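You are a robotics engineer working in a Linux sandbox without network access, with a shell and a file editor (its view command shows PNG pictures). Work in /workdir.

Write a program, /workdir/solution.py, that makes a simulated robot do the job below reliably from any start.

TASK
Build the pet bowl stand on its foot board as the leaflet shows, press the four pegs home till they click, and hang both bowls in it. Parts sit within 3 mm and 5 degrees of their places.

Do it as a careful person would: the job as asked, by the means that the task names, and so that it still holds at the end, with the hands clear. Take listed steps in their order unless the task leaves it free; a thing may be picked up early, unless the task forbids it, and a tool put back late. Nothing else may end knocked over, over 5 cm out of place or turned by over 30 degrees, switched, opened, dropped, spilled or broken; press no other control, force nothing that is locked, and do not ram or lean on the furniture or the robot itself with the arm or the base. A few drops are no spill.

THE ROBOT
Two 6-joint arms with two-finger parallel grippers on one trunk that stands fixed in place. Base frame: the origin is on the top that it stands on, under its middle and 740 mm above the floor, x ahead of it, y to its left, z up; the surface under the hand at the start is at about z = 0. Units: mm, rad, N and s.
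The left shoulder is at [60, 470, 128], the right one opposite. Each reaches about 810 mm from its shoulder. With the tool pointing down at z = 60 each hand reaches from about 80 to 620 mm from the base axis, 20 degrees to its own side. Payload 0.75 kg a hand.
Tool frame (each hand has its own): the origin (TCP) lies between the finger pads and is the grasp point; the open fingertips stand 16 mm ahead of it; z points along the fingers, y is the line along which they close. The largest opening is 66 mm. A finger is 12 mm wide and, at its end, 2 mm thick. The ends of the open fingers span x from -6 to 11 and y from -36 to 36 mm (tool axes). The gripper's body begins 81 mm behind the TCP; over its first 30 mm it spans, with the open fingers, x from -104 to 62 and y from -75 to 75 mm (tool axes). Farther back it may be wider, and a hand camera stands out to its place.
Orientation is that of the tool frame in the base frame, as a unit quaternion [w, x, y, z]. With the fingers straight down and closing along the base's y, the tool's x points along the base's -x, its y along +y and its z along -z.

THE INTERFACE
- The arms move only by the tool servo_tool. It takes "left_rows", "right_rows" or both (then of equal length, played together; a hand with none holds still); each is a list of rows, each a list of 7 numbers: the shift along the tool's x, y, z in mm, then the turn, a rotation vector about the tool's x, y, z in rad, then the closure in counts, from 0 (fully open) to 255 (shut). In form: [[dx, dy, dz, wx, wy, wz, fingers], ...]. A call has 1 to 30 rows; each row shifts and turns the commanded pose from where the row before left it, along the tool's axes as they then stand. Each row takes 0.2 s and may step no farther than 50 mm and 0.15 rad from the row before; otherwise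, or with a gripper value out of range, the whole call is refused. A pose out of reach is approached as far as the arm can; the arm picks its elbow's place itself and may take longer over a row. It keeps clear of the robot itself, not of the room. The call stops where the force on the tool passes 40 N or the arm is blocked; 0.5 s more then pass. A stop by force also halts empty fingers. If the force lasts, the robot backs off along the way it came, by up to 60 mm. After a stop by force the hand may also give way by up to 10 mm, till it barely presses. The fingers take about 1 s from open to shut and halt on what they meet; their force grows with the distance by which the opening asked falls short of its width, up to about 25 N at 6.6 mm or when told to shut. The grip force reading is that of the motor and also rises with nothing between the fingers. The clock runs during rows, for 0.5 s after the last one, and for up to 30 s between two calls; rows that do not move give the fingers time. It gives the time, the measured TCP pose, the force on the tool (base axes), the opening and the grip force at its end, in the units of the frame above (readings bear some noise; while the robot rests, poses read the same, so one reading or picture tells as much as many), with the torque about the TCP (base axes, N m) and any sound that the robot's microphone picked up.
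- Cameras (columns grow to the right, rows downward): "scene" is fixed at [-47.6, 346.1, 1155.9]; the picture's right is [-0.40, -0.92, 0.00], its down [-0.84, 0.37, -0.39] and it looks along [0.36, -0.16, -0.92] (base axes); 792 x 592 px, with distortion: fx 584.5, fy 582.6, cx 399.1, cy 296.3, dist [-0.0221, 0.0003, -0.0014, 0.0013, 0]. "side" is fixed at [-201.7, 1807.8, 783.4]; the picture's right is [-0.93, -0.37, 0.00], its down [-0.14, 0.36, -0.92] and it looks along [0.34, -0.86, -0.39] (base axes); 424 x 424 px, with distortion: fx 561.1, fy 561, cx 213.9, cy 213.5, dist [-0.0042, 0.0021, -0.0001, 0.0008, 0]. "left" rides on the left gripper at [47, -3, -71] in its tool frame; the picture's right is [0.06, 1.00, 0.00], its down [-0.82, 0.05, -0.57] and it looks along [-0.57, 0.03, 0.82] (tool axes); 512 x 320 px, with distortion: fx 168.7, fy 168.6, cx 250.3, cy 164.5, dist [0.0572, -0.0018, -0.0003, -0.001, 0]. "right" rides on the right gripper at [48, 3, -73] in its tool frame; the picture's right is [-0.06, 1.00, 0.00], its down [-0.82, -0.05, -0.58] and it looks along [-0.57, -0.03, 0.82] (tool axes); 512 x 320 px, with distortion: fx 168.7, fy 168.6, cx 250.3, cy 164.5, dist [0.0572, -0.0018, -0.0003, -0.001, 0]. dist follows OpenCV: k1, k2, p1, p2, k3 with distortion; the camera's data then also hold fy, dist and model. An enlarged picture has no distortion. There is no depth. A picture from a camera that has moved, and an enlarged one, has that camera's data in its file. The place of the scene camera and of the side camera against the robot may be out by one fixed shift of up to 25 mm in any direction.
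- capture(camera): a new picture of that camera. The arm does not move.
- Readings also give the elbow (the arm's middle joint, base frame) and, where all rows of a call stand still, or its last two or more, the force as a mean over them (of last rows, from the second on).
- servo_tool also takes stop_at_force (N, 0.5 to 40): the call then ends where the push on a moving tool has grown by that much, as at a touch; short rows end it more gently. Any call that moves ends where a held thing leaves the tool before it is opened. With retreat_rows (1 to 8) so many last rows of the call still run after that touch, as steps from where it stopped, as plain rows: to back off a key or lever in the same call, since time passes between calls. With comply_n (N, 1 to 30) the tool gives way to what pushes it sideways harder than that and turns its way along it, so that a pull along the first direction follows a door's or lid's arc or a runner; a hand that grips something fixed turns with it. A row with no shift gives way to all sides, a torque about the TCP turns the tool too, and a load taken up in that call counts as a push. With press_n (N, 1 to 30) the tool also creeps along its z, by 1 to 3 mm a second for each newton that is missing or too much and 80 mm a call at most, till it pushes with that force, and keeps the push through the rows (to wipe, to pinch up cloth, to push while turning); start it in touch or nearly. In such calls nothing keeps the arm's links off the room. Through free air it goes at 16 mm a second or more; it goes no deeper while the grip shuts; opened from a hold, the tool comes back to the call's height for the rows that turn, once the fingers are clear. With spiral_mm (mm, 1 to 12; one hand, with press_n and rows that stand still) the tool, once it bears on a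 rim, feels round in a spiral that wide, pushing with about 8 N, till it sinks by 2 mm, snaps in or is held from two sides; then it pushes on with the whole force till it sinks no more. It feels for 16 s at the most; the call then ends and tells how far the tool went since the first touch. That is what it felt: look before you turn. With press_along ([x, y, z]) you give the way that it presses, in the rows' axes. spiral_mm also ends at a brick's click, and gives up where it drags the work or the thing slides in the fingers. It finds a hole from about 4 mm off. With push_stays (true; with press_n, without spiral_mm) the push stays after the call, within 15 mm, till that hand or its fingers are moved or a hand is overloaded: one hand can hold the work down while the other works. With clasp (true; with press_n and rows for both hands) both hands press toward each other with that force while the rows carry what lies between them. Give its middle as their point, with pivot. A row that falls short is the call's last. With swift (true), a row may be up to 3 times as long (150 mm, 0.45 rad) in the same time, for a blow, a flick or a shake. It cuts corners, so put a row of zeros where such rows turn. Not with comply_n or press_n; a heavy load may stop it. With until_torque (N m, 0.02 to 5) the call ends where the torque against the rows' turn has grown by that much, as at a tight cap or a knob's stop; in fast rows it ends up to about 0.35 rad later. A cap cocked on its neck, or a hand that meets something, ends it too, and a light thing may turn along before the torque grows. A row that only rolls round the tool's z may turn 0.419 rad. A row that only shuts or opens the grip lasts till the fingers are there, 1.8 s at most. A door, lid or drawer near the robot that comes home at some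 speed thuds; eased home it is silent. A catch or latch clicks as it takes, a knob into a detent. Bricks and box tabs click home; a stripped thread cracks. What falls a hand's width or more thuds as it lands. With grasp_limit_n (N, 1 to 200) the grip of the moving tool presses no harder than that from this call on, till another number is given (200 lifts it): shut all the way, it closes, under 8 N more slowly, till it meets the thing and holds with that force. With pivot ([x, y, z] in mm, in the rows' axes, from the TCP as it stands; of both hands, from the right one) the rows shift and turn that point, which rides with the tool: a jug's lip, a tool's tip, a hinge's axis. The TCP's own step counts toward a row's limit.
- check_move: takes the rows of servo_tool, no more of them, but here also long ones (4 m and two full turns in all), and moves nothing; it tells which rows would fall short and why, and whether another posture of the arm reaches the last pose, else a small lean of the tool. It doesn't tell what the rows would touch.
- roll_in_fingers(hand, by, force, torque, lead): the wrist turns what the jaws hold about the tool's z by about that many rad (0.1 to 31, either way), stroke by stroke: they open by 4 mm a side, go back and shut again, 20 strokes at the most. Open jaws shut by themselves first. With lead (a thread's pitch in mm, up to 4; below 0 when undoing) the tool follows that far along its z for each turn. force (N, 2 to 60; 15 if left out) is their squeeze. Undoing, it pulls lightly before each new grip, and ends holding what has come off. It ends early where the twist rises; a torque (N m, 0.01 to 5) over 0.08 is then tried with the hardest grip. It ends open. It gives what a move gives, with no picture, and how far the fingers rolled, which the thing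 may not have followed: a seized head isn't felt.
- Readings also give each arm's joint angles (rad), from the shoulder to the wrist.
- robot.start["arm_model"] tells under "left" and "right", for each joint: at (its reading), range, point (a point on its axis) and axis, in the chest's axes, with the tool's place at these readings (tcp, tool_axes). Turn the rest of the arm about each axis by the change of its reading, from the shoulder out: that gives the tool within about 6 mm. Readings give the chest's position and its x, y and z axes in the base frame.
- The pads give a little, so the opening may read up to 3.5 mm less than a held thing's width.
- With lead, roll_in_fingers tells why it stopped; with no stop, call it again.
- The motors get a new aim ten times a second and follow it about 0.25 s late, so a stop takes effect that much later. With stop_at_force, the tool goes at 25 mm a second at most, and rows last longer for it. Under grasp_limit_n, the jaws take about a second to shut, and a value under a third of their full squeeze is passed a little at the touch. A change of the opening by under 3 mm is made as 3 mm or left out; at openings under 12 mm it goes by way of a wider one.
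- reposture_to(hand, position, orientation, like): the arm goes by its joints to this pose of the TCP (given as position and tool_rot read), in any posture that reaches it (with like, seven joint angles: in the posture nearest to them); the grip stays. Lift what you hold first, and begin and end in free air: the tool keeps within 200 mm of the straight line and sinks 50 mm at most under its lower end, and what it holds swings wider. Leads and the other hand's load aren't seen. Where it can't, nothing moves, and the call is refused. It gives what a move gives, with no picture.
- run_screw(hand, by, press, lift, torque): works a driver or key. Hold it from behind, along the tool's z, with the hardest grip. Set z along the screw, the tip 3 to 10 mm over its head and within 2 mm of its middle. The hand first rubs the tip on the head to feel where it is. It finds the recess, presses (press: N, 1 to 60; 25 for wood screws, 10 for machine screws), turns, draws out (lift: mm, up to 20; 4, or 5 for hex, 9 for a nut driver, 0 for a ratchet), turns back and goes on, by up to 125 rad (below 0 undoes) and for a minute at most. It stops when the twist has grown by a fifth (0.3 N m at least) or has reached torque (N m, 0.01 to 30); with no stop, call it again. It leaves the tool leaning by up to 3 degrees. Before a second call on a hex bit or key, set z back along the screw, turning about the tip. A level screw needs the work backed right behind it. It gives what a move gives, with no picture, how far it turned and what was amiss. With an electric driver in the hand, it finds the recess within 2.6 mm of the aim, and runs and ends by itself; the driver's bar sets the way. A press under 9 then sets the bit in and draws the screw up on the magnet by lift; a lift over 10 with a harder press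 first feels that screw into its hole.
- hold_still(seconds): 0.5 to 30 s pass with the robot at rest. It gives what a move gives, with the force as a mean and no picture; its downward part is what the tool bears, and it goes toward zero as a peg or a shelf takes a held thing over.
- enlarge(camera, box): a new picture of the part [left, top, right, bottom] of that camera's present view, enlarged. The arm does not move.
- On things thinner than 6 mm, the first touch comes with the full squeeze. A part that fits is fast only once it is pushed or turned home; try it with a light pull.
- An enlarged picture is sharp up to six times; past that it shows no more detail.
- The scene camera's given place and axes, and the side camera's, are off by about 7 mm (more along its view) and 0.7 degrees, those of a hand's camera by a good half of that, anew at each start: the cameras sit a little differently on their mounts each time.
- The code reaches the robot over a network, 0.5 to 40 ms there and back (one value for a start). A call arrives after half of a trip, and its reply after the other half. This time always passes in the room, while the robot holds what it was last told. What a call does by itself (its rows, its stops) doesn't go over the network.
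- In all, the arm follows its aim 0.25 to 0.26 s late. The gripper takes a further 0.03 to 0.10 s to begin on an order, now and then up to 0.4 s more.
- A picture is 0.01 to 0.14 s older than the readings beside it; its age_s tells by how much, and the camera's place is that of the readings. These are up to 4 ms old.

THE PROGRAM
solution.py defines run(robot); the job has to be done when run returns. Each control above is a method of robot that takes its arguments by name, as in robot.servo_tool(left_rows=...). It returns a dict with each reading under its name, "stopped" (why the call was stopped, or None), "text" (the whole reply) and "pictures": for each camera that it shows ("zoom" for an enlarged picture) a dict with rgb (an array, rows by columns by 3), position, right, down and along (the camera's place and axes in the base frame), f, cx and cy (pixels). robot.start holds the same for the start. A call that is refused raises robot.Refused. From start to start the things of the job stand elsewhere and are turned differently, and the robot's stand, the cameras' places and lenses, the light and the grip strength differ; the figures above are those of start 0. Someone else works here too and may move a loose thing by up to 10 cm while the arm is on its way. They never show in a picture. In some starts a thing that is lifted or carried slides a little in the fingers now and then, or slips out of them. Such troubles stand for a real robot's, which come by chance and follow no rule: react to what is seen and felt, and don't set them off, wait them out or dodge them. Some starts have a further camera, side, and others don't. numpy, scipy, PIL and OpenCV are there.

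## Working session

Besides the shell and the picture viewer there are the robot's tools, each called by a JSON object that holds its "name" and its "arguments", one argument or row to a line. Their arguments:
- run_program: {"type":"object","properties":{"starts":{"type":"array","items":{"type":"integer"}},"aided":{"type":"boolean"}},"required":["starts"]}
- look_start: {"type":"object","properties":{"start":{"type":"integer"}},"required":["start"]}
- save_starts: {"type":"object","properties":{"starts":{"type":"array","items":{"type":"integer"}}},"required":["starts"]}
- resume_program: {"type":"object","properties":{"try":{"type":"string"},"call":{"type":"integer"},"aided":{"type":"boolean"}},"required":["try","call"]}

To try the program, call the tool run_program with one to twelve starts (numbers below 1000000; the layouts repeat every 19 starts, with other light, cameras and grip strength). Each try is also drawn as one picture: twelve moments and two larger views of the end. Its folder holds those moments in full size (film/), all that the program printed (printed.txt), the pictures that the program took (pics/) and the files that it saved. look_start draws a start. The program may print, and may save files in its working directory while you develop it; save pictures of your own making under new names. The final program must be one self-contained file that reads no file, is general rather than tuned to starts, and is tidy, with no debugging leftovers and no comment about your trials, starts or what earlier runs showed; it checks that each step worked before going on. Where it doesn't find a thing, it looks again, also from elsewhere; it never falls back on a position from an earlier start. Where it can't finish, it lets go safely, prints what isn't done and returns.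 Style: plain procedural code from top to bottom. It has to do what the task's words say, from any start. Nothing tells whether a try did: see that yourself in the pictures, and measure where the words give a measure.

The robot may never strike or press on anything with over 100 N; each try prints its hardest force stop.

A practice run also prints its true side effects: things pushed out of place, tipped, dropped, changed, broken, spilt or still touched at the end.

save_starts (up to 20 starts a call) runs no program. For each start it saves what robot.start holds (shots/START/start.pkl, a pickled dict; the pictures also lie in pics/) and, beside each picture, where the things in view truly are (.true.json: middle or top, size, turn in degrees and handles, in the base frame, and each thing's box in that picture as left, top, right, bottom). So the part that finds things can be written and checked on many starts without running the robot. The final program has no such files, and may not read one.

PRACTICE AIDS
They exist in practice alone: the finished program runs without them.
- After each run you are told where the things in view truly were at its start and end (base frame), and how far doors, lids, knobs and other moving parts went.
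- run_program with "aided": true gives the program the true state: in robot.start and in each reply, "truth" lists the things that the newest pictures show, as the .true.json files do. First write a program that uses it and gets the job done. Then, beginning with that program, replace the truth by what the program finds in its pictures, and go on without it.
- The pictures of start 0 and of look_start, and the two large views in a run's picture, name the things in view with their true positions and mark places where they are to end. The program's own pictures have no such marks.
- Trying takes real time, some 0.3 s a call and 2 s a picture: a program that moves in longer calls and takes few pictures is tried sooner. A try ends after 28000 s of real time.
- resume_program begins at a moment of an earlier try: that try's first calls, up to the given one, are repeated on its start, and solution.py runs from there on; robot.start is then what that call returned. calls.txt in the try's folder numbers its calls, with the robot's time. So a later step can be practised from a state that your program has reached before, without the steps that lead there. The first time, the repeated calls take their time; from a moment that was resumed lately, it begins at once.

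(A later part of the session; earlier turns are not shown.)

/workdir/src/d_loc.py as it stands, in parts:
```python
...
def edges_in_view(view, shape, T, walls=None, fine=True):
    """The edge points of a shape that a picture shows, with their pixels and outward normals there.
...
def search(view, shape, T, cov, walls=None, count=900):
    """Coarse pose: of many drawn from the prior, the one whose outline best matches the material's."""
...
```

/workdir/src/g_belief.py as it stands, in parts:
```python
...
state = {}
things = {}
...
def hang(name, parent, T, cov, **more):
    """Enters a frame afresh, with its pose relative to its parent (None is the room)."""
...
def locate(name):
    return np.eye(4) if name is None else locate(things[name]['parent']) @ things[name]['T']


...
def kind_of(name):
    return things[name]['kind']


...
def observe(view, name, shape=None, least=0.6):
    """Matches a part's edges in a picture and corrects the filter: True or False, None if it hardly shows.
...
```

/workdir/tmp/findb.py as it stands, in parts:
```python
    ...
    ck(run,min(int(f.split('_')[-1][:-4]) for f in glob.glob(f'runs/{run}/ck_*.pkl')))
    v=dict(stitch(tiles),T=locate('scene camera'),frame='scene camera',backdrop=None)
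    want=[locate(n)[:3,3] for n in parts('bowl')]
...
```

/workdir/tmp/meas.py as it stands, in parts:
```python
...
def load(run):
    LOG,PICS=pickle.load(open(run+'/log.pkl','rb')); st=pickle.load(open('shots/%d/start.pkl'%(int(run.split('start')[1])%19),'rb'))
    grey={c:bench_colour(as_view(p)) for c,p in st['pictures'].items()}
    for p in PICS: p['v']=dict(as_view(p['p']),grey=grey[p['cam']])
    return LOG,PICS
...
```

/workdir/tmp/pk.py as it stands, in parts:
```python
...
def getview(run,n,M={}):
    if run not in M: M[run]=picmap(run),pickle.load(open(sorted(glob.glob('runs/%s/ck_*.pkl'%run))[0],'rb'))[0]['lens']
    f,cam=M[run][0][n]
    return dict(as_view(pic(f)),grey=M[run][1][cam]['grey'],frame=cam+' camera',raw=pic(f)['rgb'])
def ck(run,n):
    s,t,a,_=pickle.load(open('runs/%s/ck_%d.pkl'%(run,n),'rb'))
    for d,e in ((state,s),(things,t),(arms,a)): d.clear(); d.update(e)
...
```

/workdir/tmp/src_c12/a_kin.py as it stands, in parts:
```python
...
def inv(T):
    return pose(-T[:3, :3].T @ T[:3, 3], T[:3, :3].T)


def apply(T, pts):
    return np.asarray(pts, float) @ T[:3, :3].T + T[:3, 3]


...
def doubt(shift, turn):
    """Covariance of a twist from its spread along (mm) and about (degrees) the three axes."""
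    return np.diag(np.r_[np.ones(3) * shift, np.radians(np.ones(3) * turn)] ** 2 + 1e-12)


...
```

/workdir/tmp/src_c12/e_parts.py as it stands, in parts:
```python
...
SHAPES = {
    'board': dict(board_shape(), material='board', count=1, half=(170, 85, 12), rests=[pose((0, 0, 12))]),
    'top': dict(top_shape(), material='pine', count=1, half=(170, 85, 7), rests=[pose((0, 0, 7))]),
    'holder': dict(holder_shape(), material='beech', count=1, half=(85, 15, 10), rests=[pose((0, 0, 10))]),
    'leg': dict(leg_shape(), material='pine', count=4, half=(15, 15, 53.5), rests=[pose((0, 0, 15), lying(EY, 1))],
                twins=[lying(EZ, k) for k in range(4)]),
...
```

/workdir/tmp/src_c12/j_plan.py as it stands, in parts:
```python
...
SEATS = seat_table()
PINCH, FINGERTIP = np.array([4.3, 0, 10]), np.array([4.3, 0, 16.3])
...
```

```bash
cd /workdir && cat tmp/fv.py; cat tmp/rv.py; grep -E "obs |lined| out " runs/042_start234/dbg.txt | awk '$1>=881 && $1<=922' | sed -e "s/  */ /g" | cut -c1-125 | grep -v board
```

```text
exec(open('tmp/pk.py').read())
import sys
ims=[]
for a in sys.argv[2:]:
    r,n=a.split(':'); im=cv2.imread('runs/%s_start%s/dbg/%03d.jpg'%(sys.argv[1],r,int(n))); im=cv2.resize(im,(640,400),interpolation=cv2.INTER_AREA); cv2.putText(im,a,(4,20),0,.7,(0,255,0),2); ims.append(im)
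while len(ims)%3: ims.append(ims[0]*0)
cv2.imwrite('tmp/o.png',np.vstack([np.hstack(ims[i:i+3]) for i in range(0,len(ims),3)]))
exec(open('tmp/pk.py').read())
import sys
run=sys.argv[1]; ims=[]
for n in sys.argv[2:]:
    im=cv2.resize(getview(run,int(n))['raw'][...,::-1].copy(),(600,380),interpolation=cv2.INTER_AREA); cv2.putText(im,n,(4,20),0,.7,(0,255,0),2); ims.append(im)
while len(ims)%3: ims.append(ims[0]*0)
cv2.imwrite('tmp/o.png',np.vstack([np.hstack(ims[i:i+3]) for i in range(0,len(ims),3)]))
881 843 obs left cross rail True 0.96 [-0.7 0.1 -0.5 -0.1 -0.1 0. ] prior [1.9 0.4 1.8 0.7 2.8 1.2]
882 843 obs left cross rail True 0.99 [-0.5 0. 0. -0. 0.1 -0. ] prior [2.3 0.3 1.6 0.7 2.2 0.4]
886 847 obs left cross rail True 1.00 [-0. 0. 0.1 -0.1 0.3 -0. ] prior [2. 0.2 0.5 0.7 0.9 0.2]
886 847 obs scene long rail 2 True 1.00 [-0. 1.2 -0.2 -0.2 0.1 0.4] prior [0.3 0.1 0.2 0.5 0.1 0.1]
886 847 obs scene long rail 1 False 0.47 [-0.1 0.3 0. -0.1 -0. 0. ] prior [0.2 0.2 0.2 0.6 0.1 0.1]
886 847 obs scene cross rail True 0.96 [ 0.5 -0.1 0. 0.1 0.1 -0. ] prior [1.9 0.4 0.4 0.7 0.6 0.2]
886 847 obs right long rail 2 True 0.98 [ 0.1 0.7 0.5 -0.3 0. -0.1] prior [0.7 0.3 0.5 0.5 0.1 0.1]
886 847 obs right long rail 1 True 0.93 [-0.7 1.2 -2. -1.2 0.1 0.1] prior [0.7 0.3 0.5 0.7 0.1 0.1]
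886 847 obs right cross rail True 0.85 [ 0.3 -1.1 1.8 -0.2 -0.6 -0. ] prior [0.4 0.7 0.5 0.7 0.6 0.2]
890 850 obs right long rail 2 True 0.71 [ 0.6 1.5 0.9 -0.6 0.1 -0.2] prior [0.6 0.2 0.3 0.5 0.1 0.1]
890 850 obs right long rail 1 True 0.94 [-1.1 1. -0.8 -1.8 -0. -0.1] prior [0.5 0.2 0.3 0.6 0.1 0.1]
890 850 obs right cross rail False 0.58 [-0.5 -0.2 0.1 0. 0.8 0.2] prior [0.4 0.6 0.5 0.7 0.4 0.2]
890 850 obs left cross rail True 1.00 [-0.3 0. -0. 0. 0.3 -0. ] prior [0.4 0.2 0.3 0.6 0.4 0.2]
890 850 obs scene long rail 2 True 1.00 [-0. 1.5 -0.2 1.2 -0. -0.1] prior [0.3 0.1 0.2 0.5 0.1 0.1]
890 850 obs scene long rail 1 False 0.57 [ 0.1 -0.1 -0. 0.1 -0. -0. ] prior [0.2 0.1 0.2 0.5 0.1 0.1]
892 850 obs right long rail 2 True 0.73 [ 0.2 1. 0.3 -0.4 0. -0.1] prior [0.4 0.1 0.3 0.4 0.1 0.1]
892 850 obs right long rail 1 True 1.00 [-0.4 0.5 -0.6 -1.5 0. 0. ] prior [0.4 0.2 0.2 0.5 0.1 0.1]
892 850 obs right cross rail False 0.62 [-0.1 -0.1 0.1 0. -0.4 -0. ] prior [0.4 0.5 0.3 0.7 0.3 0.2]
892 850 obs left cross rail True 1.00 [-0.4 0. 0. 0.1 0.4 0. ] prior [0.4 0.1 0.2 0.6 0.3 0.1]
892 850 lined 60.0 tilt 5 [[2.5 0.5 33.6] [-1.0 0.4 24.5]] [ 0.2 4.8 -0. ]
896 853 obs right long rail 2 False 0.61 [ 0. -0.1 0.1 0.1 0. -0.1] prior [0.4 0.2 0.3 0.4 0.1 0.1]
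896 853 obs right cross rail True 0.87 [ 1.2 -0. 0.1 -0.1 -1.9 0.2] prior [0.9 0.5 0.8 0.7 4. 0.3]
896 853 obs left cross rail True 0.99 [-0.4 -0.1 0.3 0.1 0.2 -0.4] prior [0.5 0.1 0.4 0.6 0.4 0.3]
896 853 out [1 1] 1 [[3.8 0.6 23.2] [0.5 0.4 18.4]] [-0.8 2.7 -0.1]
900 855 obs right long rail 2 True 0.77 [-1.1 -0. 0.3 0.5 -0. -0.2] prior [1.3 1.2 0.3 1.6 0.1 0.4]
900 855 obs right long rail 1 True 1.00 [ 0.7 -1.1 -0.1 -3.1 0. 0. ] prior [1.3 1.2 0.3 1.6 0.1 0.4]
900 855 obs right cross rail True 0.81 [ 0.4 0.1 0.1 0. -0.2 0.1] prior [2.6 0.8 0.8 0.7 0.4 0.3]
900 855 obs left cross rail True 1.00 [-0.4 -0. 0.3 0. 0.1 -0.2] prior [0.6 0.1 0.3 0.6 0.3 0.2]
900 855 obs scene long rail 2 True 1.00 [ 0.1 -0.1 -0. -1.1 0. 0.2] prior [0.6 0.4 0.2 1.5 0.1 0.1]
900 855 obs scene long rail 1 True 0.86 [-0.6 0.4 0.1 0.9 -0.1 0.1] prior [0.5 0.3 0.2 1. 0.1 0.2]
903 856 obs right long rail 2 True 0.76 [-0. 0.1 0.1 -0.2 -0. 0.1] prior [0.6 0.2 0.3 0.8 0.1 0.1]
903 856 obs right long rail 1 True 1.00 [ 0.1 -0.1 -0.2 -1. -0. -0. ] prior [0.3 0.2 0.2 0.8 0.1 0.1]
903 856 obs right cross rail True 0.71 [-0.2 -0.1 -0.1 0. -0. 0. ] prior [0.3 0.4 0.3 0.6 0.3 0.2]
903 856 obs left cross rail True 1.00 [-0.4 -0.1 0.2 0. 0.1 -0.1] prior [0.5 0.1 0.2 0.6 0.2 0.2]
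903 856 lined 60.0 tilt 6 [[0.2 1.4 34.4] [-1.1 0.7 24.7]] [ 0.1 4.7 -0.4]
907 859 obs right long rail 2 True 0.82 [-0.2 0.1 0.1 0. 0. 0.1] prior [0.5 0.2 0.3 0.7 0.1 0.1]
907 859 obs right cross rail True 0.77 [-0.2 -0.1 -0.3 0.1 -0.9 -0. ] prior [0.8 0.4 0.8 0.6 4. 0.3]
907 859 obs left cross rail True 0.99 [-0.2 -0. 0.4 0. -0. -0.1] prior [0.5 0.1 0.3 0.6 0.4 0.3]
907 859 out [1 1] 0 [[-0.1 2.7 25.7] [-1.1 1.7 19.0]] [-0.8 3.3 -0.5]
911 860 obs right long rail 2 True 0.80 [-0.9 0. 0.2 0.6 -0. -0.2] prior [1.3 1.2 0.3 1.6 0.1 0.4]
911 860 obs right long rail 1 True 0.99 [ 0.6 -1. -0.1 -3.1 -0. -0. ] prior [1.3 1.2 0.3 1.6 0.1 0.4]
911 860 obs right cross rail True 0.79 [ 0.3 0.2 0.3 0. -0.1 0.1] prior [2.6 0.8 0.8 0.6 0.4 0.3]
911 860 obs left long rail 2 False 0.34 [ 0.1 -0.3 0. -0.5 -0. -0. ] prior [0.6 0.6 0.3 1.5 0.1 0.2]
911 860 obs left cross rail True 1.00 [-0.3 -0. 0.2 0. 0. -0.1] prior [0.5 0.1 0.2 0.5 0.3 0.2]
911 860 obs scene long rail 2 True 1.00 [ 0.1 -0. -0. -1.1 0. 0.2] prior [0.6 0.4 0.2 1.5 0.1 0.1]
911 860 obs scene long rail 1 True 0.85 [ 0.1 0.2 0.1 1.3 -0. 0.1] prior [0.5 0.3 0.2 1. 0.1 0.2]
918 866 obs right long rail 2 True 0.81 [ 0. 0.2 0. -0.3 -0. 0.1] prior [0.5 0.2 0.3 0.8 0.1 0.1]
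918 866 obs right long rail 1 True 1.00 [-0.1 -0.1 -0.1 -1.4 -0. -0. ] prior [0.4 0.2 0.3 0.8 0.1 0.1]
918 866 obs right cross rail True 0.79 [-0.1 -0.2 -0. 0.1 0.1 0. ] prior [0.4 0.5 0.4 0.6 0.3 0.2]
918 866 obs left cross rail True 0.98 [-0.1 -0. 0.1 0. 0. -0. ] prior [0.4 0.1 0.2 0.5 0.2 0.2]
918 866 lined 60.0 tilt 8 [[-0.8 0.0 33.1] [-2.1 -0.3 22.9]] [ 0.5 4.9 -0.2]
921 867 obs right long rail 2 True 0.85 [-0.1 0.1 0.1 0. 0. 0.1] prior [0.5 0.2 0.3 0.7 0.1 0.1]
921 867 obs right cross rail True 0.75 [-0. -0.1 -0.2 -0.1 -0.7 -0. ] prior [0.8 0.4 0.8 0.6 4. 0.3]
921 867 obs left cross rail True 1.00 [-0.3 0. 0.3 0. -0.1 0. ] prior [0.5 0.1 0.3 0.5 0.4 0.3]
921 867 out [1 0] 0 [[-2.0 -1.4 23.9] [-3.0 -1.3 16.6]] [-0.6 3.6 0.1]
```

```bash
cd /workdir && python3 tmp/rv.py 042_start234 901 902 903 908 909 910 2>&1 | tail -2; grep -n "" runs/042_start234/calls.txt | sed -n '898,912p'
```

```text
  File "<string>", line 16, in getview
KeyError: 901
898:898 854.7 s enlarge
899:899 854.7 s capture
900:900 854.7 s enlarge
901:901 856.1 s servo_tool
902:902 856.1 s enlarge
903:903 856.1 s enlarge
904:904 857.6 s servo_tool
905:905 858.9 s servo_tool
906:906 859.0 s enlarge
907:907 859.0 s capture
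908:908 860.5 s servo_tool
909:909 860.5 s enlarge
910:910 860.5 s capture
911:911 860.5 s enlarge
912:912 862.0 s servo_tool
```

```bash
cd /workdir && python3 tmp/rv.py 042_start234 159 160 168 163 164 177 2>&1 | tail -2
```

```text
(no output)
```

View /workdir/tmp/o.png

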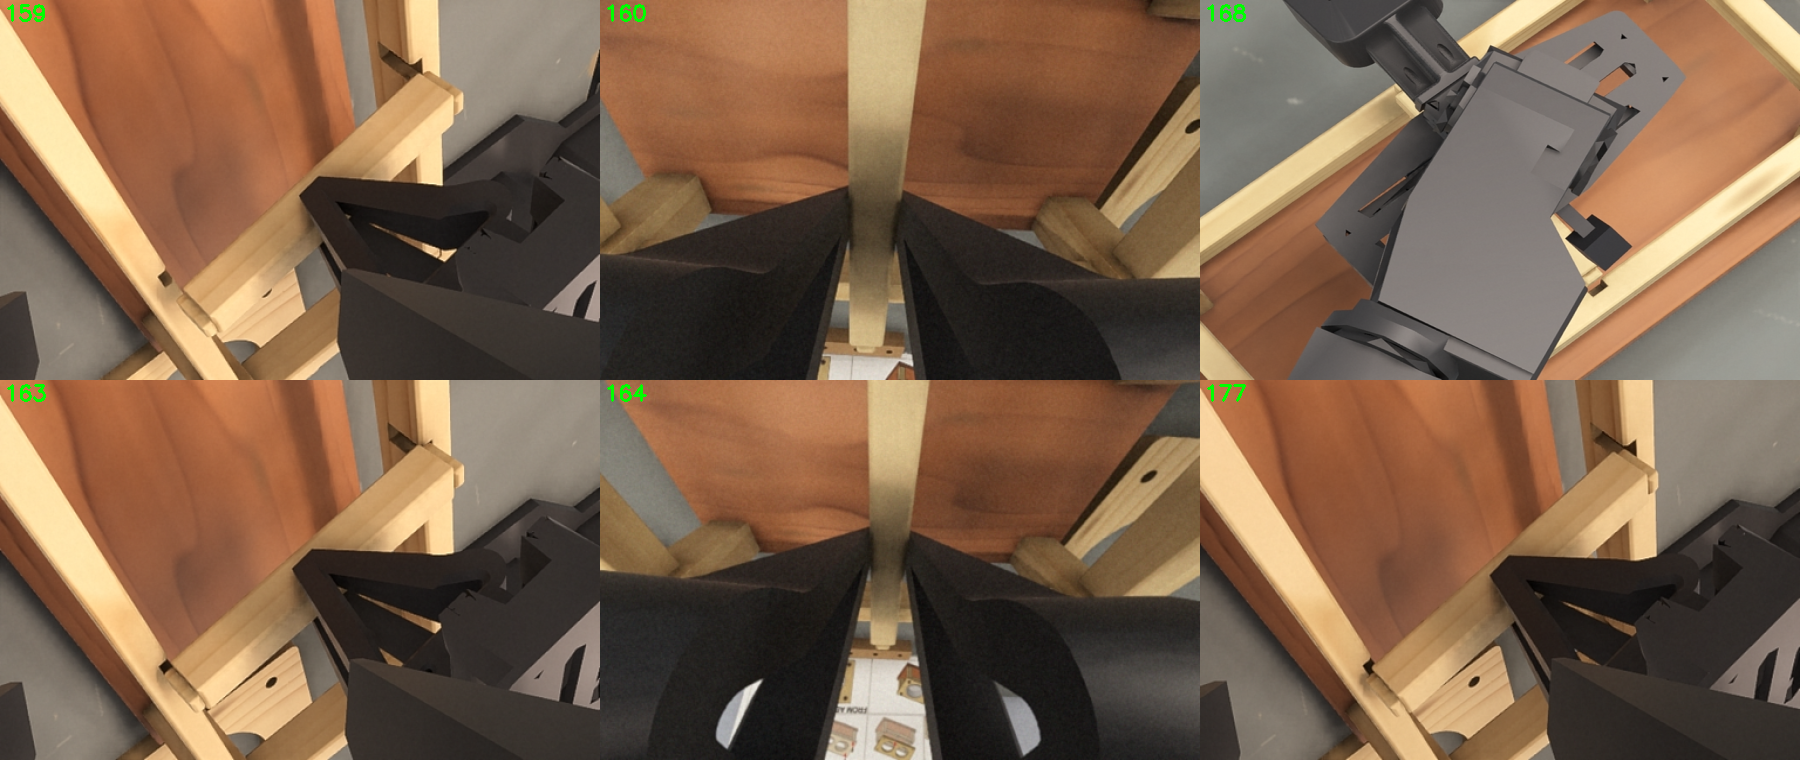

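```bash
cd /workdir && cat > tmp/ov.py <<'EOF'
exec(open('tmp/pk.py').read())
import sys
run,off=sys.argv[1],int(sys.argv[2]); O=pickle.load(open('runs/%s/obs.pkl'%run,'rb')); ims=[]
for a in sys.argv[3:]:
    n,m,x0,y0=map(int,a.split(':')); v=getview(run,m-off); K=6
    im=cv2.resize(v['raw'][...,::-1].copy(),None,fx=K,fy=K,interpolation=cv2.INTER_CUBIC)
    for o in O:
        if o['n']==n and o['frame']==v['frame'] and 'rail' in o['name']:
            w=dict(v,T=o['V'],backdrop=o['backdrop']); sh=SHAPES[o['name'].rstrip(' 12')]
            for u in edges_in_view(w,sh,o['U'],o['walls'])[3]: cv2.circle(im,tuple(np.round((u+.5)*K-.5).astype(int)),2,(255,0,0) if 'long' in o['name'] else (0,160,0),-1)
    ims.append(im[y0*K:y0*K+600,x0*K:x0*K+600])
cv2.imwrite('tmp/o.png',np.hstack(ims))
EOF
python3 tmp/ov.py 042_start234 743 903:902:110:200 903:902:305:15 907:906:110:210
```

```text
(no output)
```

View /workdir/tmp/o.png

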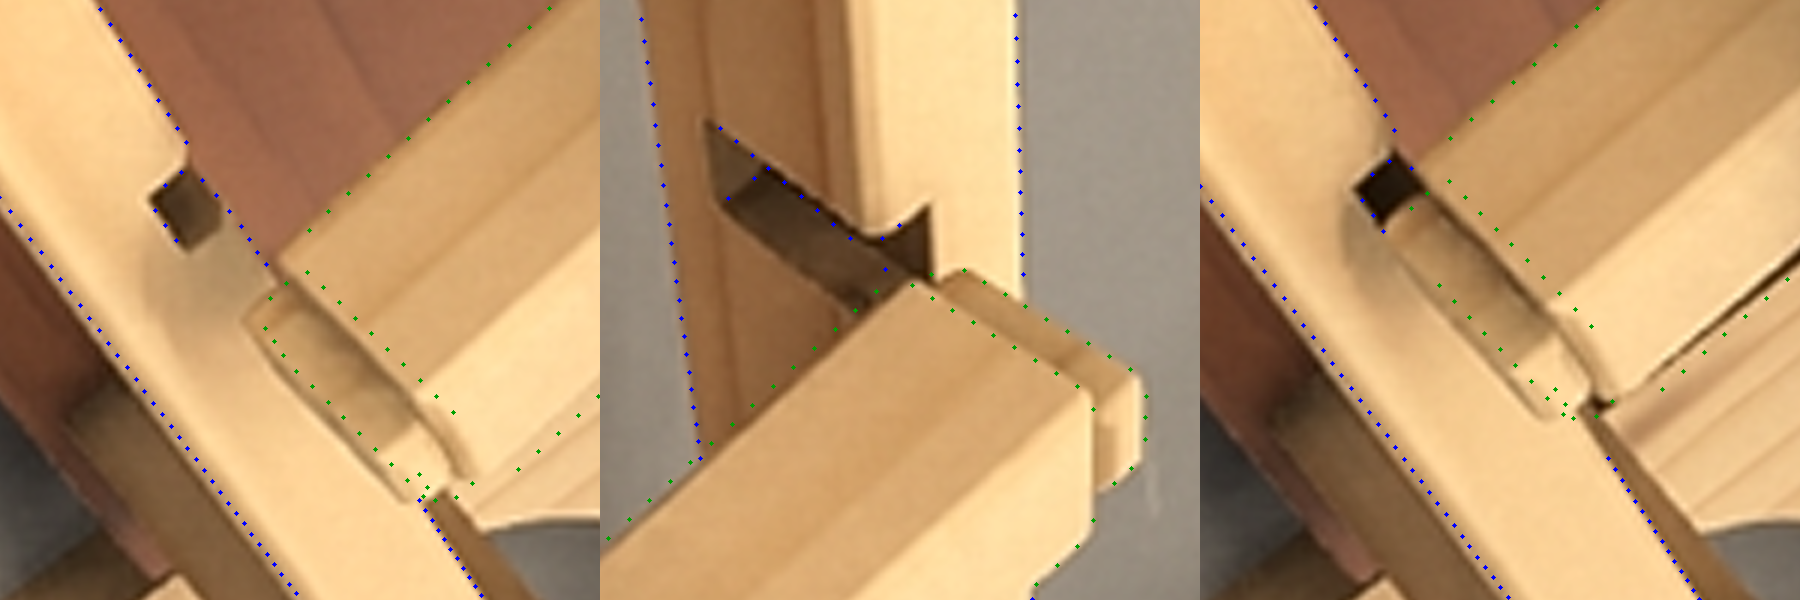

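```bash
cd /workdir && grep -E "obs |lined| out " runs/042_start234/dbg.txt | awk '$1>=881 && $1<=911' | sed -e "s/  */ /g" | cut -c1-125 | grep -v " rail"; cat > tmp/e.py <<'EOF'
import cv2,numpy as np
a=[cv2.resize(cv2.imread('runs/042_start234/dbg/%d.jpg'%n),(900,562)) for n in (903,907)]
cv2.imwrite('tmp/o.png',np.hstack(a))
EOF
python3 tmp/e.py
```

```text
881 843 obs left board True 0.99 [-0.1 0.1 0.1 -0.1 0. -0. ] prior [0.6 0.6 0.4 0.2 0.1 0.1]
882 843 obs left board True 1.00 [ 0. 0.3 -0.1 -0.1 -0. -0. ] prior [0.3 0.5 0.2 0.1 0.1 0.1]
886 847 obs left board True 0.98 [-0.1 0.3 -0.1 -0.1 0. 0. ] prior [0.3 0.4 0.2 0.1 0.1 0.1]
886 847 obs scene board True 1.00 [ 0. 0. -0. -0. 0. 0.] prior [0.2 0.1 0.1 0. 0. 0.1]
886 847 obs right board True 0.82 [-0.3 -0.1 -0.6 -0. 0.1 0.1] prior [1.2 1.3 1. 0.2 0.2 0.2]
890 850 obs right board True 1.00 [-0.3 0. 1.5 0.3 -0.3 -0.1] prior [0.6 0.3 0.4 0.1 0.1 0.1]
890 850 obs left board True 1.00 [ 0.1 0.4 0.2 -0. 0. -0. ] prior [0.5 0.5 0.4 0.1 0.1 0.1]
890 850 obs scene board True 1.00 [-0. -0.1 0. 0. 0. 0. ] prior [0.2 0.1 0.1 0. 0. 0. ]
892 850 obs right board True 1.00 [-0.1 0.1 0.8 0.2 -0.2 0. ] prior [0.5 0.1 0.2 0.1 0.1 0.1]
892 850 obs left board True 0.99 [0.1 0.3 0. 0. 0. 0. ] prior [0.3 0.4 0.2 0.1 0.1 0.1]
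892 850 lined 60.0 tilt 5 [[2.5 0.5 33.6] [-1.0 0.4 24.5]] [ 0.2 4.8 -0. ]
896 853 obs right board True 0.93 [-0.1 0.1 0.7 0.2 -0.1 0. ] prior [0.4 0.2 0.2 0.1 0.1 0.1]
896 853 obs left board True 1.00 [-0.1 -0. -0.1 -0.1 0.1 -0. ] prior [0.3 0.4 0.2 0.1 0.1 0.1]
896 853 out [1 1] 1 [[3.8 0.6 23.2] [0.5 0.4 18.4]] [-0.8 2.7 -0.1]
900 855 obs right board True 1.00 [-0.2 0.2 0.4 0.2 -0. -0. ] prior [0.5 0.3 0.2 0.1 0.1 0.1]
900 855 obs left board True 1.00 [ 0.2 0.3 -0. -0.1 0. 0. ] prior [0.7 0.9 0.4 0.2 0.2 0.2]
900 855 obs scene board True 1.00 [-0. -0.3 0. 0. 0. 0. ] prior [0.3 0.2 0.1 0. 0. 0.1]
903 856 obs right board True 1.00 [-0.1 0.1 0.3 0.1 -0. -0. ] prior [0.4 0.2 0.2 0.1 0.1 0.1]
903 856 obs left board True 0.99 [ 0.2 -0.1 0.1 0. -0. 0. ] prior [0.3 0.3 0.2 0.2 0.1 0.1]
903 856 lined 60.0 tilt 6 [[0.2 1.4 34.4] [-1.1 0.7 24.7]] [ 0.1 4.7 -0.4]
907 859 obs right board True 1.00 [-0.1 0.1 0.3 0.1 -0. -0. ] prior [0.4 0.2 0.2 0.1 0.1 0.1]
907 859 obs left board True 0.99 [-0. 0.4 0. -0. 0.1 -0. ] prior [0.4 0.3 0.2 0.1 0.1 0.1]
907 859 out [1 1] 0 [[-0.1 2.7 25.7] [-1.1 1.7 19.0]] [-0.8 3.3 -0.5]
911 860 obs right board True 1.00 [-0.1 -0. 0.2 0.1 -0. -0. ] prior [0.5 0.3 0.2 0.1 0.1 0.1]
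911 860 obs left board True 0.98 [ 0.1 -0.2 0.1 -0.1 0. 0.1] prior [0.7 0.9 0.4 0.2 0.2 0.2]
911 860 obs scene board True 1.00 [-0. -0.1 0. 0. 0. -0. ] prior [0.4 0.2 0.1 0. 0. 0.1]
```

View /workdir/tmp/o.png

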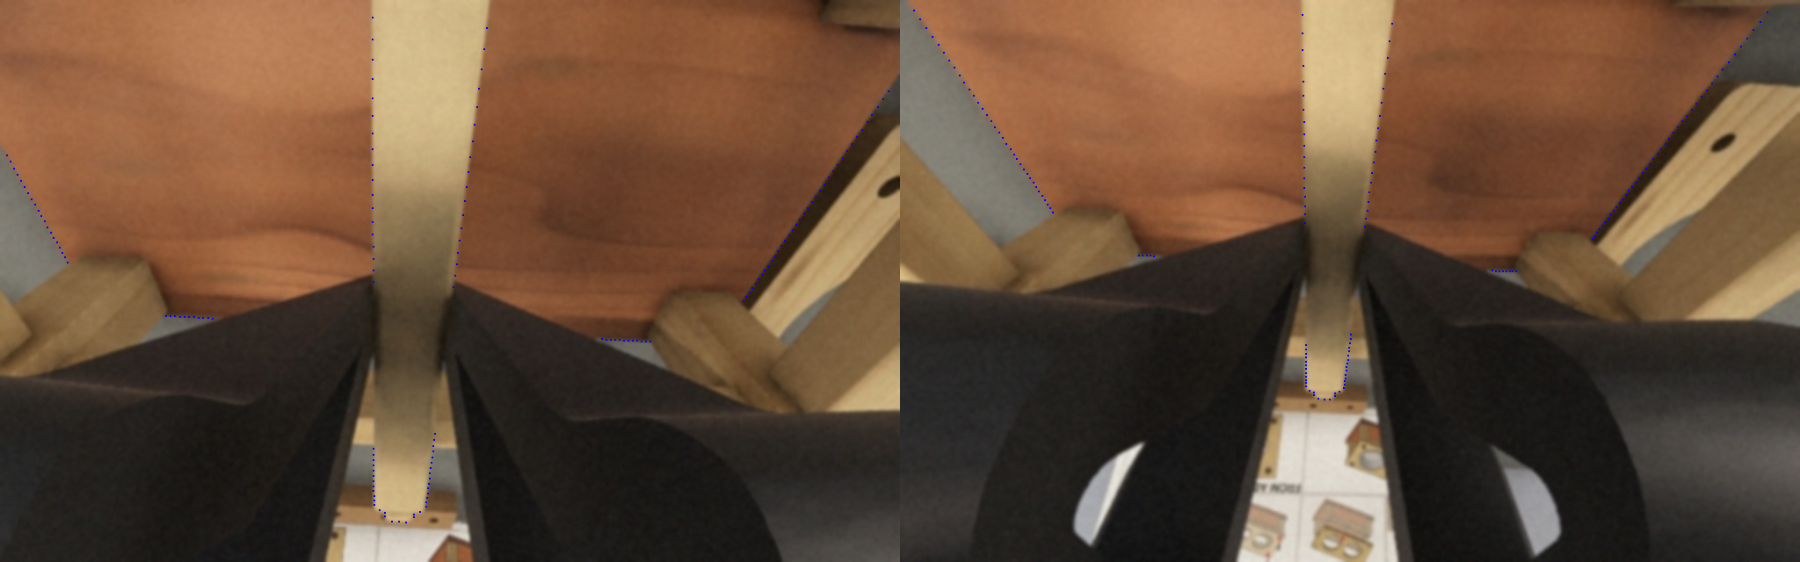

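```bash
cd /workdir && cat > tmp/st.py <<'EOF'
import re,glob,collections,numpy as np
K={1:'leg',2:'leg',3:'leg',4:'leg',5:'long',6:'long',7:'end',8:'end',9:'cross',10:'top',11:'peg',12:'peg',13:'peg',14:'peg',15:'bowl',16:'bowl'}
import sys
sp=collections.defaultdict(list)
for f in sorted(glob.glob('runs/%s_*/dbg.txt'%sys.argv[1])):
    k=None
    for l in open(f):
        if 'STEP' in l:
            m=re.search(r'STEP place \w+ (\d+)',l); k=m and K[int(m.group(1))]
            if k: sp[k].append([0,f[14:17]])
        if k and ' lined ' in l: sp[k][-1][0]+=1
for k,v in sp.items(): print(k,sorted(collections.Counter(a for a,_ in v).items()),[(a,b) for a,b in v if a>(4 if k in('long','end','cross') else 3)])
EOF
python3 tmp/st.py '03[678]'; sed -n 60,133p src/c_fit.py
```

```text
peg [(1, 81), (2, 7), (3, 1)] []
leg [(1, 90), (2, 7), (3, 1), (8, 2)] [(8, '221'), (8, '226')]
long [(0, 1), (2, 33), (3, 4), (4, 3), (5, 1), (6, 1), (7, 1)] [(6, '211'), (5, '228'), (7, '241')]
end [(2, 37), (3, 3), (5, 1), (6, 1)] [(5, '227'), (6, '234')]
cross [(2, 10), (3, 4), (4, 3), (5, 2), (7, 1), (10, 1)] [(10, '214'), (5, '216'), (5, '225'), (7, '234')]
top [(1, 21)] []
bowl [(0, 2), (1, 38)] []
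        t = (shape['boxes'][None] - pts[:, None, :, None]) / ray[:, None, :, None]
        t0, t1 = np.maximum(t.min(3).max(2), 0), np.minimum(t.max(3).min(2), 1)
        hit = t1 > t0
        for x, y, radius in shape['holes']:
            free = [np.hypot(pts[:, :1] + s * ray[:, :1] - x, pts[:, 1:2] + s * ray[:, 1:2] - y) < radius for s in (t0, t1)]
            hit &= ~(free[0] & free[1])
        out |= hit.any(1)
    for radius, z0, z1 in shape['rods']:
        t = np.sort((np.array([z0, z1]) - pts[:, 2:]) / ray[:, 2:], 1).clip(0, 1)
        near = (-(pts[:, :2] * ray[:, :2]).sum(1) / (ray[:, :2] ** 2).sum(1)).clip(t[:, 0], t[:, 1])
        out |= (t[:, 1] > t[:, 0]) & (np.linalg.norm(pts[:, :2] + near[:, None] * ray[:, :2], axis=1) < radius)
    return out


def visible_edges(shape, eye, up):
    """Point, direction, outward normal, outline flag, level (1 upper, -1 lower) and rounding of the edge points that face the eye."""
    E = shape['edges']
    P, D, N1, N2, r = E[:, :3], E[:, 3:6], E[:, 6:9], E[:, 9:12], E[:, 12:]
    centre = P - r * (N1 + N2)
    ray = eye - centre
    dist = np.linalg.norm(ray, axis=1, keepdims=True)
    ray = ray / dist
    a, b = (ray * N1).sum(1), (ray * N2).sum(1)
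    rod = ~N1.any(1)
    outline = rod | ((r[:, 0] >= 0) & (np.minimum(a, b) < 0.03))
    side = np.cross(D, ray)
    side /= np.linalg.norm(side, axis=1, keepdims=True) + 1e-9
    side *= np.where(rod | ((side * (N1 + N2)).sum(1) > 0), 1, -1)[:, None]
    N = np.where(outline[:, None], side, (N1 + N2) * 0.7071)
    N[rod] += ray[rod] * (r / dist)[rod]
    P = centre + r * N
    keep = (rod | np.where(r[:, 0] >= 0, np.maximum(a, b) > 0.03, np.minimum(a, b) > 0.1))
    keep &= np.abs((D * ray).sum(1)) < 0.995
    keep[keep] = ~hidden(shape, P[keep] + N[keep] * (0.25 + 0.45 * r[keep] * ~rod[keep, None]), eye)
    level = ((N1 + N2) @ up * (r[:, 0] >= 0)).round() * (np.abs(D @ up) < 0.3)
    return P[keep], D[keep], side[keep], outline[keep], level[keep], r[keep, 0]


# ---------------------------------------------------------------- pictures

def as_view(pic):
    R = np.column_stack([pic['right'], pic['down'], pic['along']])
    u, _, vt = np.linalg.svd(R)
    return dict(T=pose(pic['position'], u @ vt), f=np.array([pic['f'], pic.get('fy', pic['f'])]),
                c=np.array([pic['cx'], pic['cy']]), dist=pic.get('dist'),
                rgb=cv2.GaussianBlur(pic['rgb'].astype(np.float32), (0, 0), 0.7))


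def pixels(view, pts):
    """Pixels of points given in the camera's frame."""
    xy = pts[..., :2] / np.maximum(pts[..., 2:], 1e-3)
    if view['dist'] is not None:
        k1, k2, p1, p2 = view['dist'][:4]
        x, y = xy[..., 0].clip(-2.5, 2.5), xy[..., 1].clip(-2.5, 2.5)
        rr = x * x + y * y
        g = 1 + k1 * rr + k2 * rr * rr
        xy = np.stack([x * g + 2 * p1 * x * y + p2 * (rr + 2 * x * x), y * g + p1 * (rr + 2 * y * y) + 2 * p2 * x * y], -1)
    return xy * view['f'] + view['c']


def project(view, pts):
    return pixels(view, apply(inv(view['T']), pts))


def in_picture(view, uv, margin=2):
    h, w = view['rgb'].shape[:2]
    return (uv[..., 0] > margin) & (uv[..., 0] < w - 1 - margin) & (uv[..., 1] > margin) & (uv[..., 1] < h - 1 - margin)


def sample(img, uv):
    uv = np.asarray(uv, np.float32)
    flat = uv.reshape(len(uv), -1, 2)
    out = cv2.remap(img, flat[..., 0], flat[..., 1], cv2.INTER_LINEAR, borderMode=cv2.BORDER_REPLICATE)
    return out.reshape(uv.shape[:-1] + img.shape[2:])
```

```bash
cd /workdir && sed -n 95,226p src/d_loc.py
```

```text
        beside = (np.abs((apart * normal[lower, None]).sum(2)) < near) & (np.abs(D[lower] @ D[upper].T) > 0.9)
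        beside &= np.linalg.norm(apart, axis=2) < 1.5 * near + 1.5 * np.abs(P[lower] @ T[2, :3] - (P[upper] @ T[2, :3])[:, None]).T * view['f'][0] / seen[lower, 2:]
        keep[lower[beside.any(1)]], outline[upper[beside.any(0)]] = False, True
        keep &= outline | (rounding < 0.7)
    keep[keep] = ~screened(walls, apply(T, P[keep] + 0.4 * N[keep]), eye)
    return P[keep], N[keep], outline[keep], uv[keep], normal[keep], length[keep] * 10, level[keep]


def stands_clear(view, pts):
    """Which points have nothing behind them that looks like their own material."""
    eye = view['T'][:3, 3]
    return ~screened(view.get('backdrop'), eye + 4 * (pts - eye), eye)


def outline_points(view, shape, T, walls=None):
    """Some points of a shape's outline: in its frame, their pixels, their outward directions (of twelve) and weights."""
    P, N, outline, uv, normal, *_ = edges_in_view(view, shape, T, walls, False)
    outline[outline] = ~hidden(shape, P[outline] + 1.2 * N[outline], apply(inv(T), view['T'][:3, 3]), True)
    outline[outline] = stands_clear(view, apply(T, P[outline] + 1.2 * N[outline]))
    pick = np.flatnonzero(outline)[np.linspace(0, outline.sum() - 1, min(outline.sum(), 80)).astype(int)]
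    bins = np.round(np.arctan2(normal[pick, 1], normal[pick, 0]) * 6 / np.pi).astype(int) % 12
    weight = np.bincount(bins, minlength=12)[bins] ** -0.45
    return P[pick], uv[pick], bins, weight / max(weight.sum(), 1e-9)


def outline_match(view, shape, T):
    """How well a shape's outline lies on its material's, 0 to 1."""
    _, uv, bins, weight = outline_points(view, shape, T)
    u, v = (uv + 0.5).astype(int).T
    return 1 / (1 + (outline_field(view, shape['material'])[bins, v, u] / 4.0) ** 2) @ weight


def search(view, shape, T, cov, walls=None, count=900):
    """Coarse pose: of many drawn from the prior, the one whose outline best matches the material's."""
    field, rng = outline_field(view, shape['material']), np.random.default_rng(0)
    root, C = np.linalg.cholesky(cov + 1e-12 * np.eye(6)), inv(view['T']) @ T
    mean, scatter, best = np.zeros(6), np.eye(6) * 1.3, 0.0
    for turn in range(6 if count > 400 else 4):
        P, _, bins, weight = outline_points(view, shape, T @ twist(root @ mean), walls)
        if len(P) < 8:
            break
        z = mean + rng.standard_normal((count * (2 if turn == 0 else 1), 6)) @ np.linalg.cholesky(scatter).T
        z[0] = mean
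        x = z @ root.T
        moved = P @ (C[:3, :3] @ Rotation.from_rotvec(x[:, 3:]).as_matrix()).transpose(0, 2, 1)
        uv = pixels(view, moved + apply(C, x[:, :3])[:, None])
        reach = max(1.5, 0.3 * np.median(np.linalg.norm(uv - uv[0], axis=2)))
        inside = in_picture(view, uv)
        at = np.where(inside[..., None], uv + 0.5, 0).astype(int)
        score = np.where(inside, 1 / (1 + (field[bins, at[..., 1], at[..., 0]] / (2 * reach)) ** 2), 0.3) @ weight
        order = np.argsort(0.002 * (z ** 2).sum(1) - score)[:25]
        mean, best = z[order[0]], score[order[0]]
        scatter = (z[order] - mean).T @ (z[order] - mean) / 25 + 1e-5 * np.eye(6)
    return T @ twist(root @ mean), best


def find_edges(view, material, uv, normal, outline, level, reach):
    """Offsets (px) along the normals, and weights, of the three likeliest edges within reach of each point."""
    s = np.arange(-reach.max() - 2.5, reach.max() + 2.51, 0.5)
    at = uv[:, None] + s[None, :, None] * normal[:, None]
    side = normal[:, None, ::-1] * [1, -1]
    rgb = sum(sample(view['rgb'], at + k * side) for k in (-1.2, 0, 1.2)) / 3
    g = np.linalg.norm(rgb[:, 2:] - rgb[:, :-2], axis=2) * 100 / (rgb[:, 1:-1].mean(2) + 30)
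    left, mid, right = g[:, 3:-5], g[:, 4:-4], g[:, 5:-3]
    own = sample(material_map(view, 'sheen' if material == 'steel' else material), at)
    inner, outer = own[:, :-10], own[:, 10:]
    if material == 'peg':
        light = np.log(rgb[..., 1] + 10)
        sides = np.maximum(ramp(light[:, 10:] - light[:, :-10], 0.08, 0.4), 0.7 * (inner - outer))
    elif material == 'steel':
        sides = 0.35 + 0.65 * ramp(inner - outer, 0.0, 0.2)
    else:
        sides = np.where(outline[:, None], inner * (1 - 0.5 * outer), 0.5 * inner * outer)
        sides = np.where(level[:, None] > 0, np.maximum(sides, 0.8 * np.maximum(inner, outer * ~outline[:, None])), sides)
    strength = sides * mid / (mid + 10) * ((mid >= left) & (mid > right) & (mid > 1.5) & (np.abs(s[5:-5]) <= reach[:, None]))
    offset = s[5:-5] + 0.25 * (left - right) / np.minimum(left - 2 * mid + right, -1e-6)
    top = np.argsort(-strength, 1)[:, :3]
    return np.take_along_axis(offset, top, 1), np.take_along_axis(strength, top, 1)


def unsureness(P, N, cov):
    """How far each edge point may be off, across its edge."""
    across = np.c_[N, np.cross(P, N)]
    return np.sqrt(((across @ cov) * across).sum(1))


def refine(view, shape, T, prior, cov, walls=None, slack=(1.5, 1.5)):
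    """Fine pose from a picture's edges: the pose, its covariance and the share of outline found.

    At first an edge is sought as far off as the prior allows, within the bounds of the slack."""
    info, post, share = np.linalg.inv(cov + 1e-12 * np.eye(6)), cov, 0.0
    for fade, least in ((1, 0), (0.6, 0), (0.35, 0), (0, 0.3), (0, 0.25)):
        P, N, outline, uv, normal, scale, level = edges_in_view(view, shape, T, walls)
        if not len(P):
            return T, cov, 0.0
        C = inv(view['T']) @ T
        px, play = view['f'][0] / apply(C, P)[:, 2], least + fade * np.clip(1.2 * unsureness(P, N, cov), *slack)
        tol = np.maximum(play * px, 0.4 + 0.6 * play)
        reach = np.minimum(2.5 * np.maximum(tol, np.median(tol)) + 1, 30).astype(int)
        offset, strength = find_edges(view, shape['material'], uv, normal, outline, level, reach)
        J = np.column_stack([((pixels(view, apply(C, P + 0.01 * e)) - uv) * normal).sum(1) * 100 for e in np.eye(3)])
        J = np.c_[J, np.cross(P, J)]
        noise = np.hypot(0.3, 0.2 * px) * np.sqrt(np.maximum(1, 3 / scale)) * np.where((level < 0) & (apply(T, P)[:, 2] < 5), 2.5, 1)
        due = outline * np.where(stands_clear(view, apply(T, P + N)), 1, 0.3)
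        away, x, rows = untwist(inv(prior) @ T), np.zeros(6), np.arange(len(J))
        for _ in range(4):
            miss = offset - (J @ x)[:, None]
            vote = strength / (1 + (miss / tol[:, None]) ** 2) ** 2
            pick = vote.argmax(1)
            w = vote[rows, pick] / noise ** 2
            post = np.linalg.inv(J.T @ (J * w[:, None]) + info)
            x = post @ (J.T @ (w * offset[rows, pick]) - info @ away)
        T = T @ twist(x)
        good = ((np.abs(miss) < 2 * tol[:, None]) & (strength > 0.12)).any(1)
        share = good @ due / max(due.sum(), 10)
    return T, post, share


def surprise(T, U, cov):
    """The square of how many standard deviations U lies from T."""
    shift = untwist(inv(T) @ U)
    return shift @ np.linalg.solve(cov + 1e-12 * np.eye(6), shift)


def fit_shape(view, shape, T, cov, walls, unsure):
    """The better of two fits: one from a coarse search, where the pose is unsure, and one from the pose as it stands."""
    fits, merit = [], lambda fit: fit[2] - 0.01 * surprise(T, fit[0], cov)
    if unsure > 1.6:
        fits.append(refine(view, shape, search(view, shape, T, cov, walls, 900 if unsure > 6 else 300)[0], T, cov, walls))
    if not fits or (unsure < 6.5 and merit(fits[0]) < 0.88):
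        fits.append(refine(view, shape, T, T, cov, walls, (min(1.5, 1.2 * unsure), 4.0)))
    return max(fits, key=merit)
```

```bash
cd /workdir && cat > tmp/ov2.py <<'EOF'
exec(open('tmp/pk.py').read())
import sys
run,off='042_start234',743; O=pickle.load(open('runs/%s/obs.pkl'%run,'rb')); ims=[]; ck(run,881)
for n,m in ((886,884),(907,907)):
    for m in range(n,n-4,-1):
        try: v=getview(run,m-off)
        except KeyError: continue
        if v['frame'].startswith('left'): break
    K=1.8; im=cv2.resize(v['raw'][...,::-1].copy(),None,fx=K,fy=K,interpolation=cv2.INTER_CUBIC)
    o=[o for o in O if o['n']==n and o['frame']==v['frame'] and o['name']=='board'][-1]
    w=dict(v,T=o['V'],backdrop=None)
    for i in range(1,9):
        nm=state['seated'][i]; T=o['U']@SEATS[i]['T']
        e=edges_in_view(w,SHAPES[kind_of(nm)],T,None)
        for u in e[3][e[2]]: cv2.circle(im,tuple(np.round((u+.5)*K-.5).astype(int)),1,(255,0,0),-1)
    ims.append(im)
cv2.imwrite('tmp/o.png',np.hstack(ims))
EOF
python3 tmp/ov2.py
```

```text
(no output)
```

View /workdir/tmp/o.png

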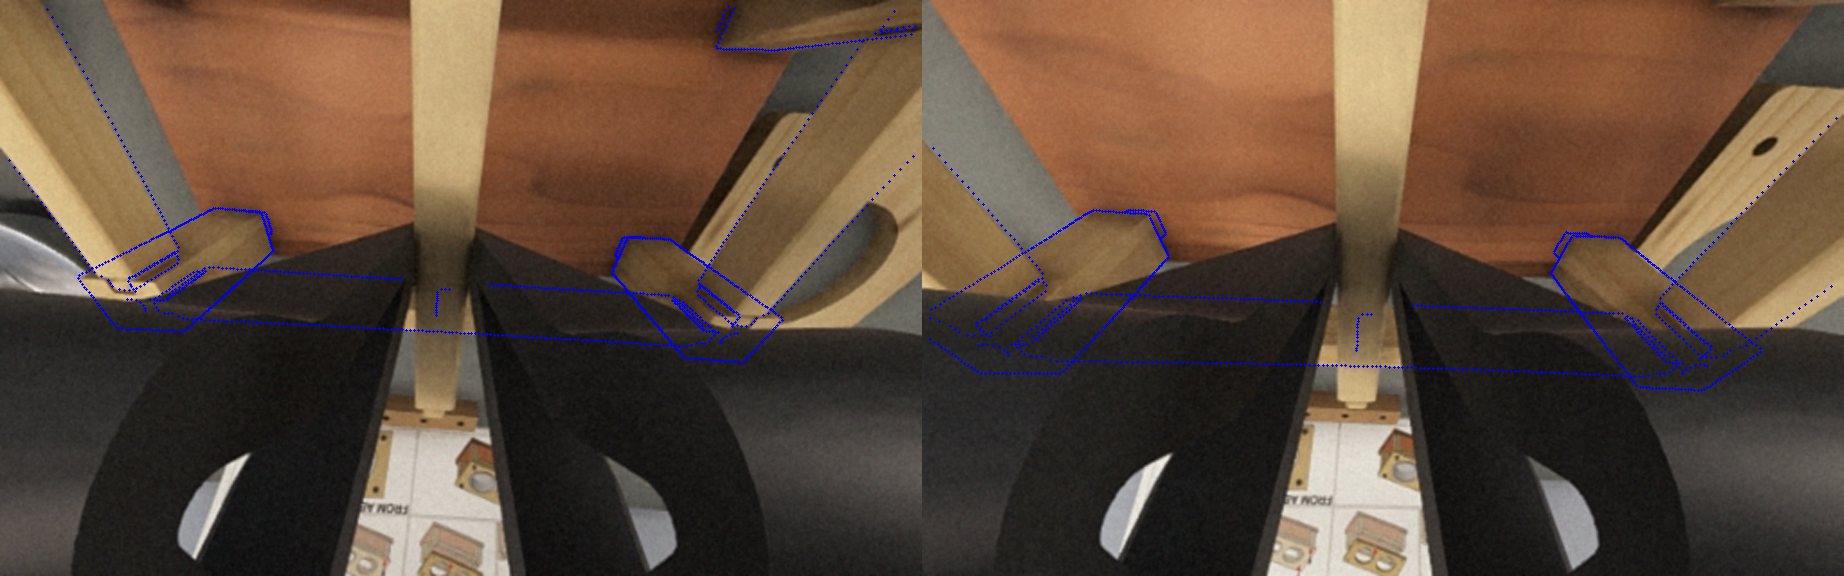

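```bash
cd /workdir && cat > tmp/ov3.py <<'EOF'
exec(open('tmp/pk.py').read())
import sys
run,off='042_start234',743; O=pickle.load(open('runs/%s/obs.pkl'%run,'rb')); ims=[]
for n in (886,890,896,900,907,911,921):
    ck(run,881)
    for m in range(n,n-4,-1):
        try: v=getview(run,m-off)
        except KeyError: continue
        if v['frame'].startswith('left'): break
    o=[o for o in O if o['n']==n and o['frame']==v['frame'] and o['name']=='board'][-1]
    hang('board',None,o['U'],doubt(0,0))
    for i in range(1,9): hang(state['seated'][i],'board',SEATS[i]['T'].copy(),doubt(.3,.2))
    hang('left arm',things['left arm']['parent'],things['left arm']['T'],doubt(0,0)); 
    H=o['V']@inv(things['left camera']['T']); hang('left',None,H,doubt(1.5,.6)); things['left camera']; hang('left camera','left',things['left camera']['T'],doubt(0,0))
    out=[]
    for names in (['board'],[state['seated'][i] for i in range(1,9)],['board']):
        r=[observe(v,k,least=.65) for k in names]
        out.append((''.join('-' if x is None else 'FT'[x] for x in r),(inv(o['U'])[:3,:3]@(apply(locate('left'),PINCH)-apply(H,PINCH))).round(1)))
    print(n,*[x for p in out for x in p])
EOF
python3 tmp/ov3.py
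```

```text
886 F [0. 0. 0.] F-FTF-TT [ 0.2 -0.2  0.1] F [ 0.2 -0.2  0.1]
890 F [0. 0. 0.] F-FTF-TT [-2.  -2.  -0.2] F [-2.  -2.  -0.2]
896 F [0. 0. 0.] F-FTF-TF [ 0.2  0.2 -0.2] F [ 0.2  0.2 -0.2]
900 F [0. 0. 0.] F-F-F-TT [-1.  -4.  -0.3] F [-1.  -4.  -0.3]
907 F [0. 0. 0.] F-F-F-TT [-0.8 -1.6 -0.6] F [-0.8 -1.6 -0.6]
911 T [-0.1 -0.  -0. ] F-T-F-TT [ 0.6  0.4 -0.1] T [ 0.5  0.4 -0.1]
921 F [0. 0. 0.] F-F-F-TF [ 0.2  0.  -0.1] F [ 0.2  0.  -0.1]
```

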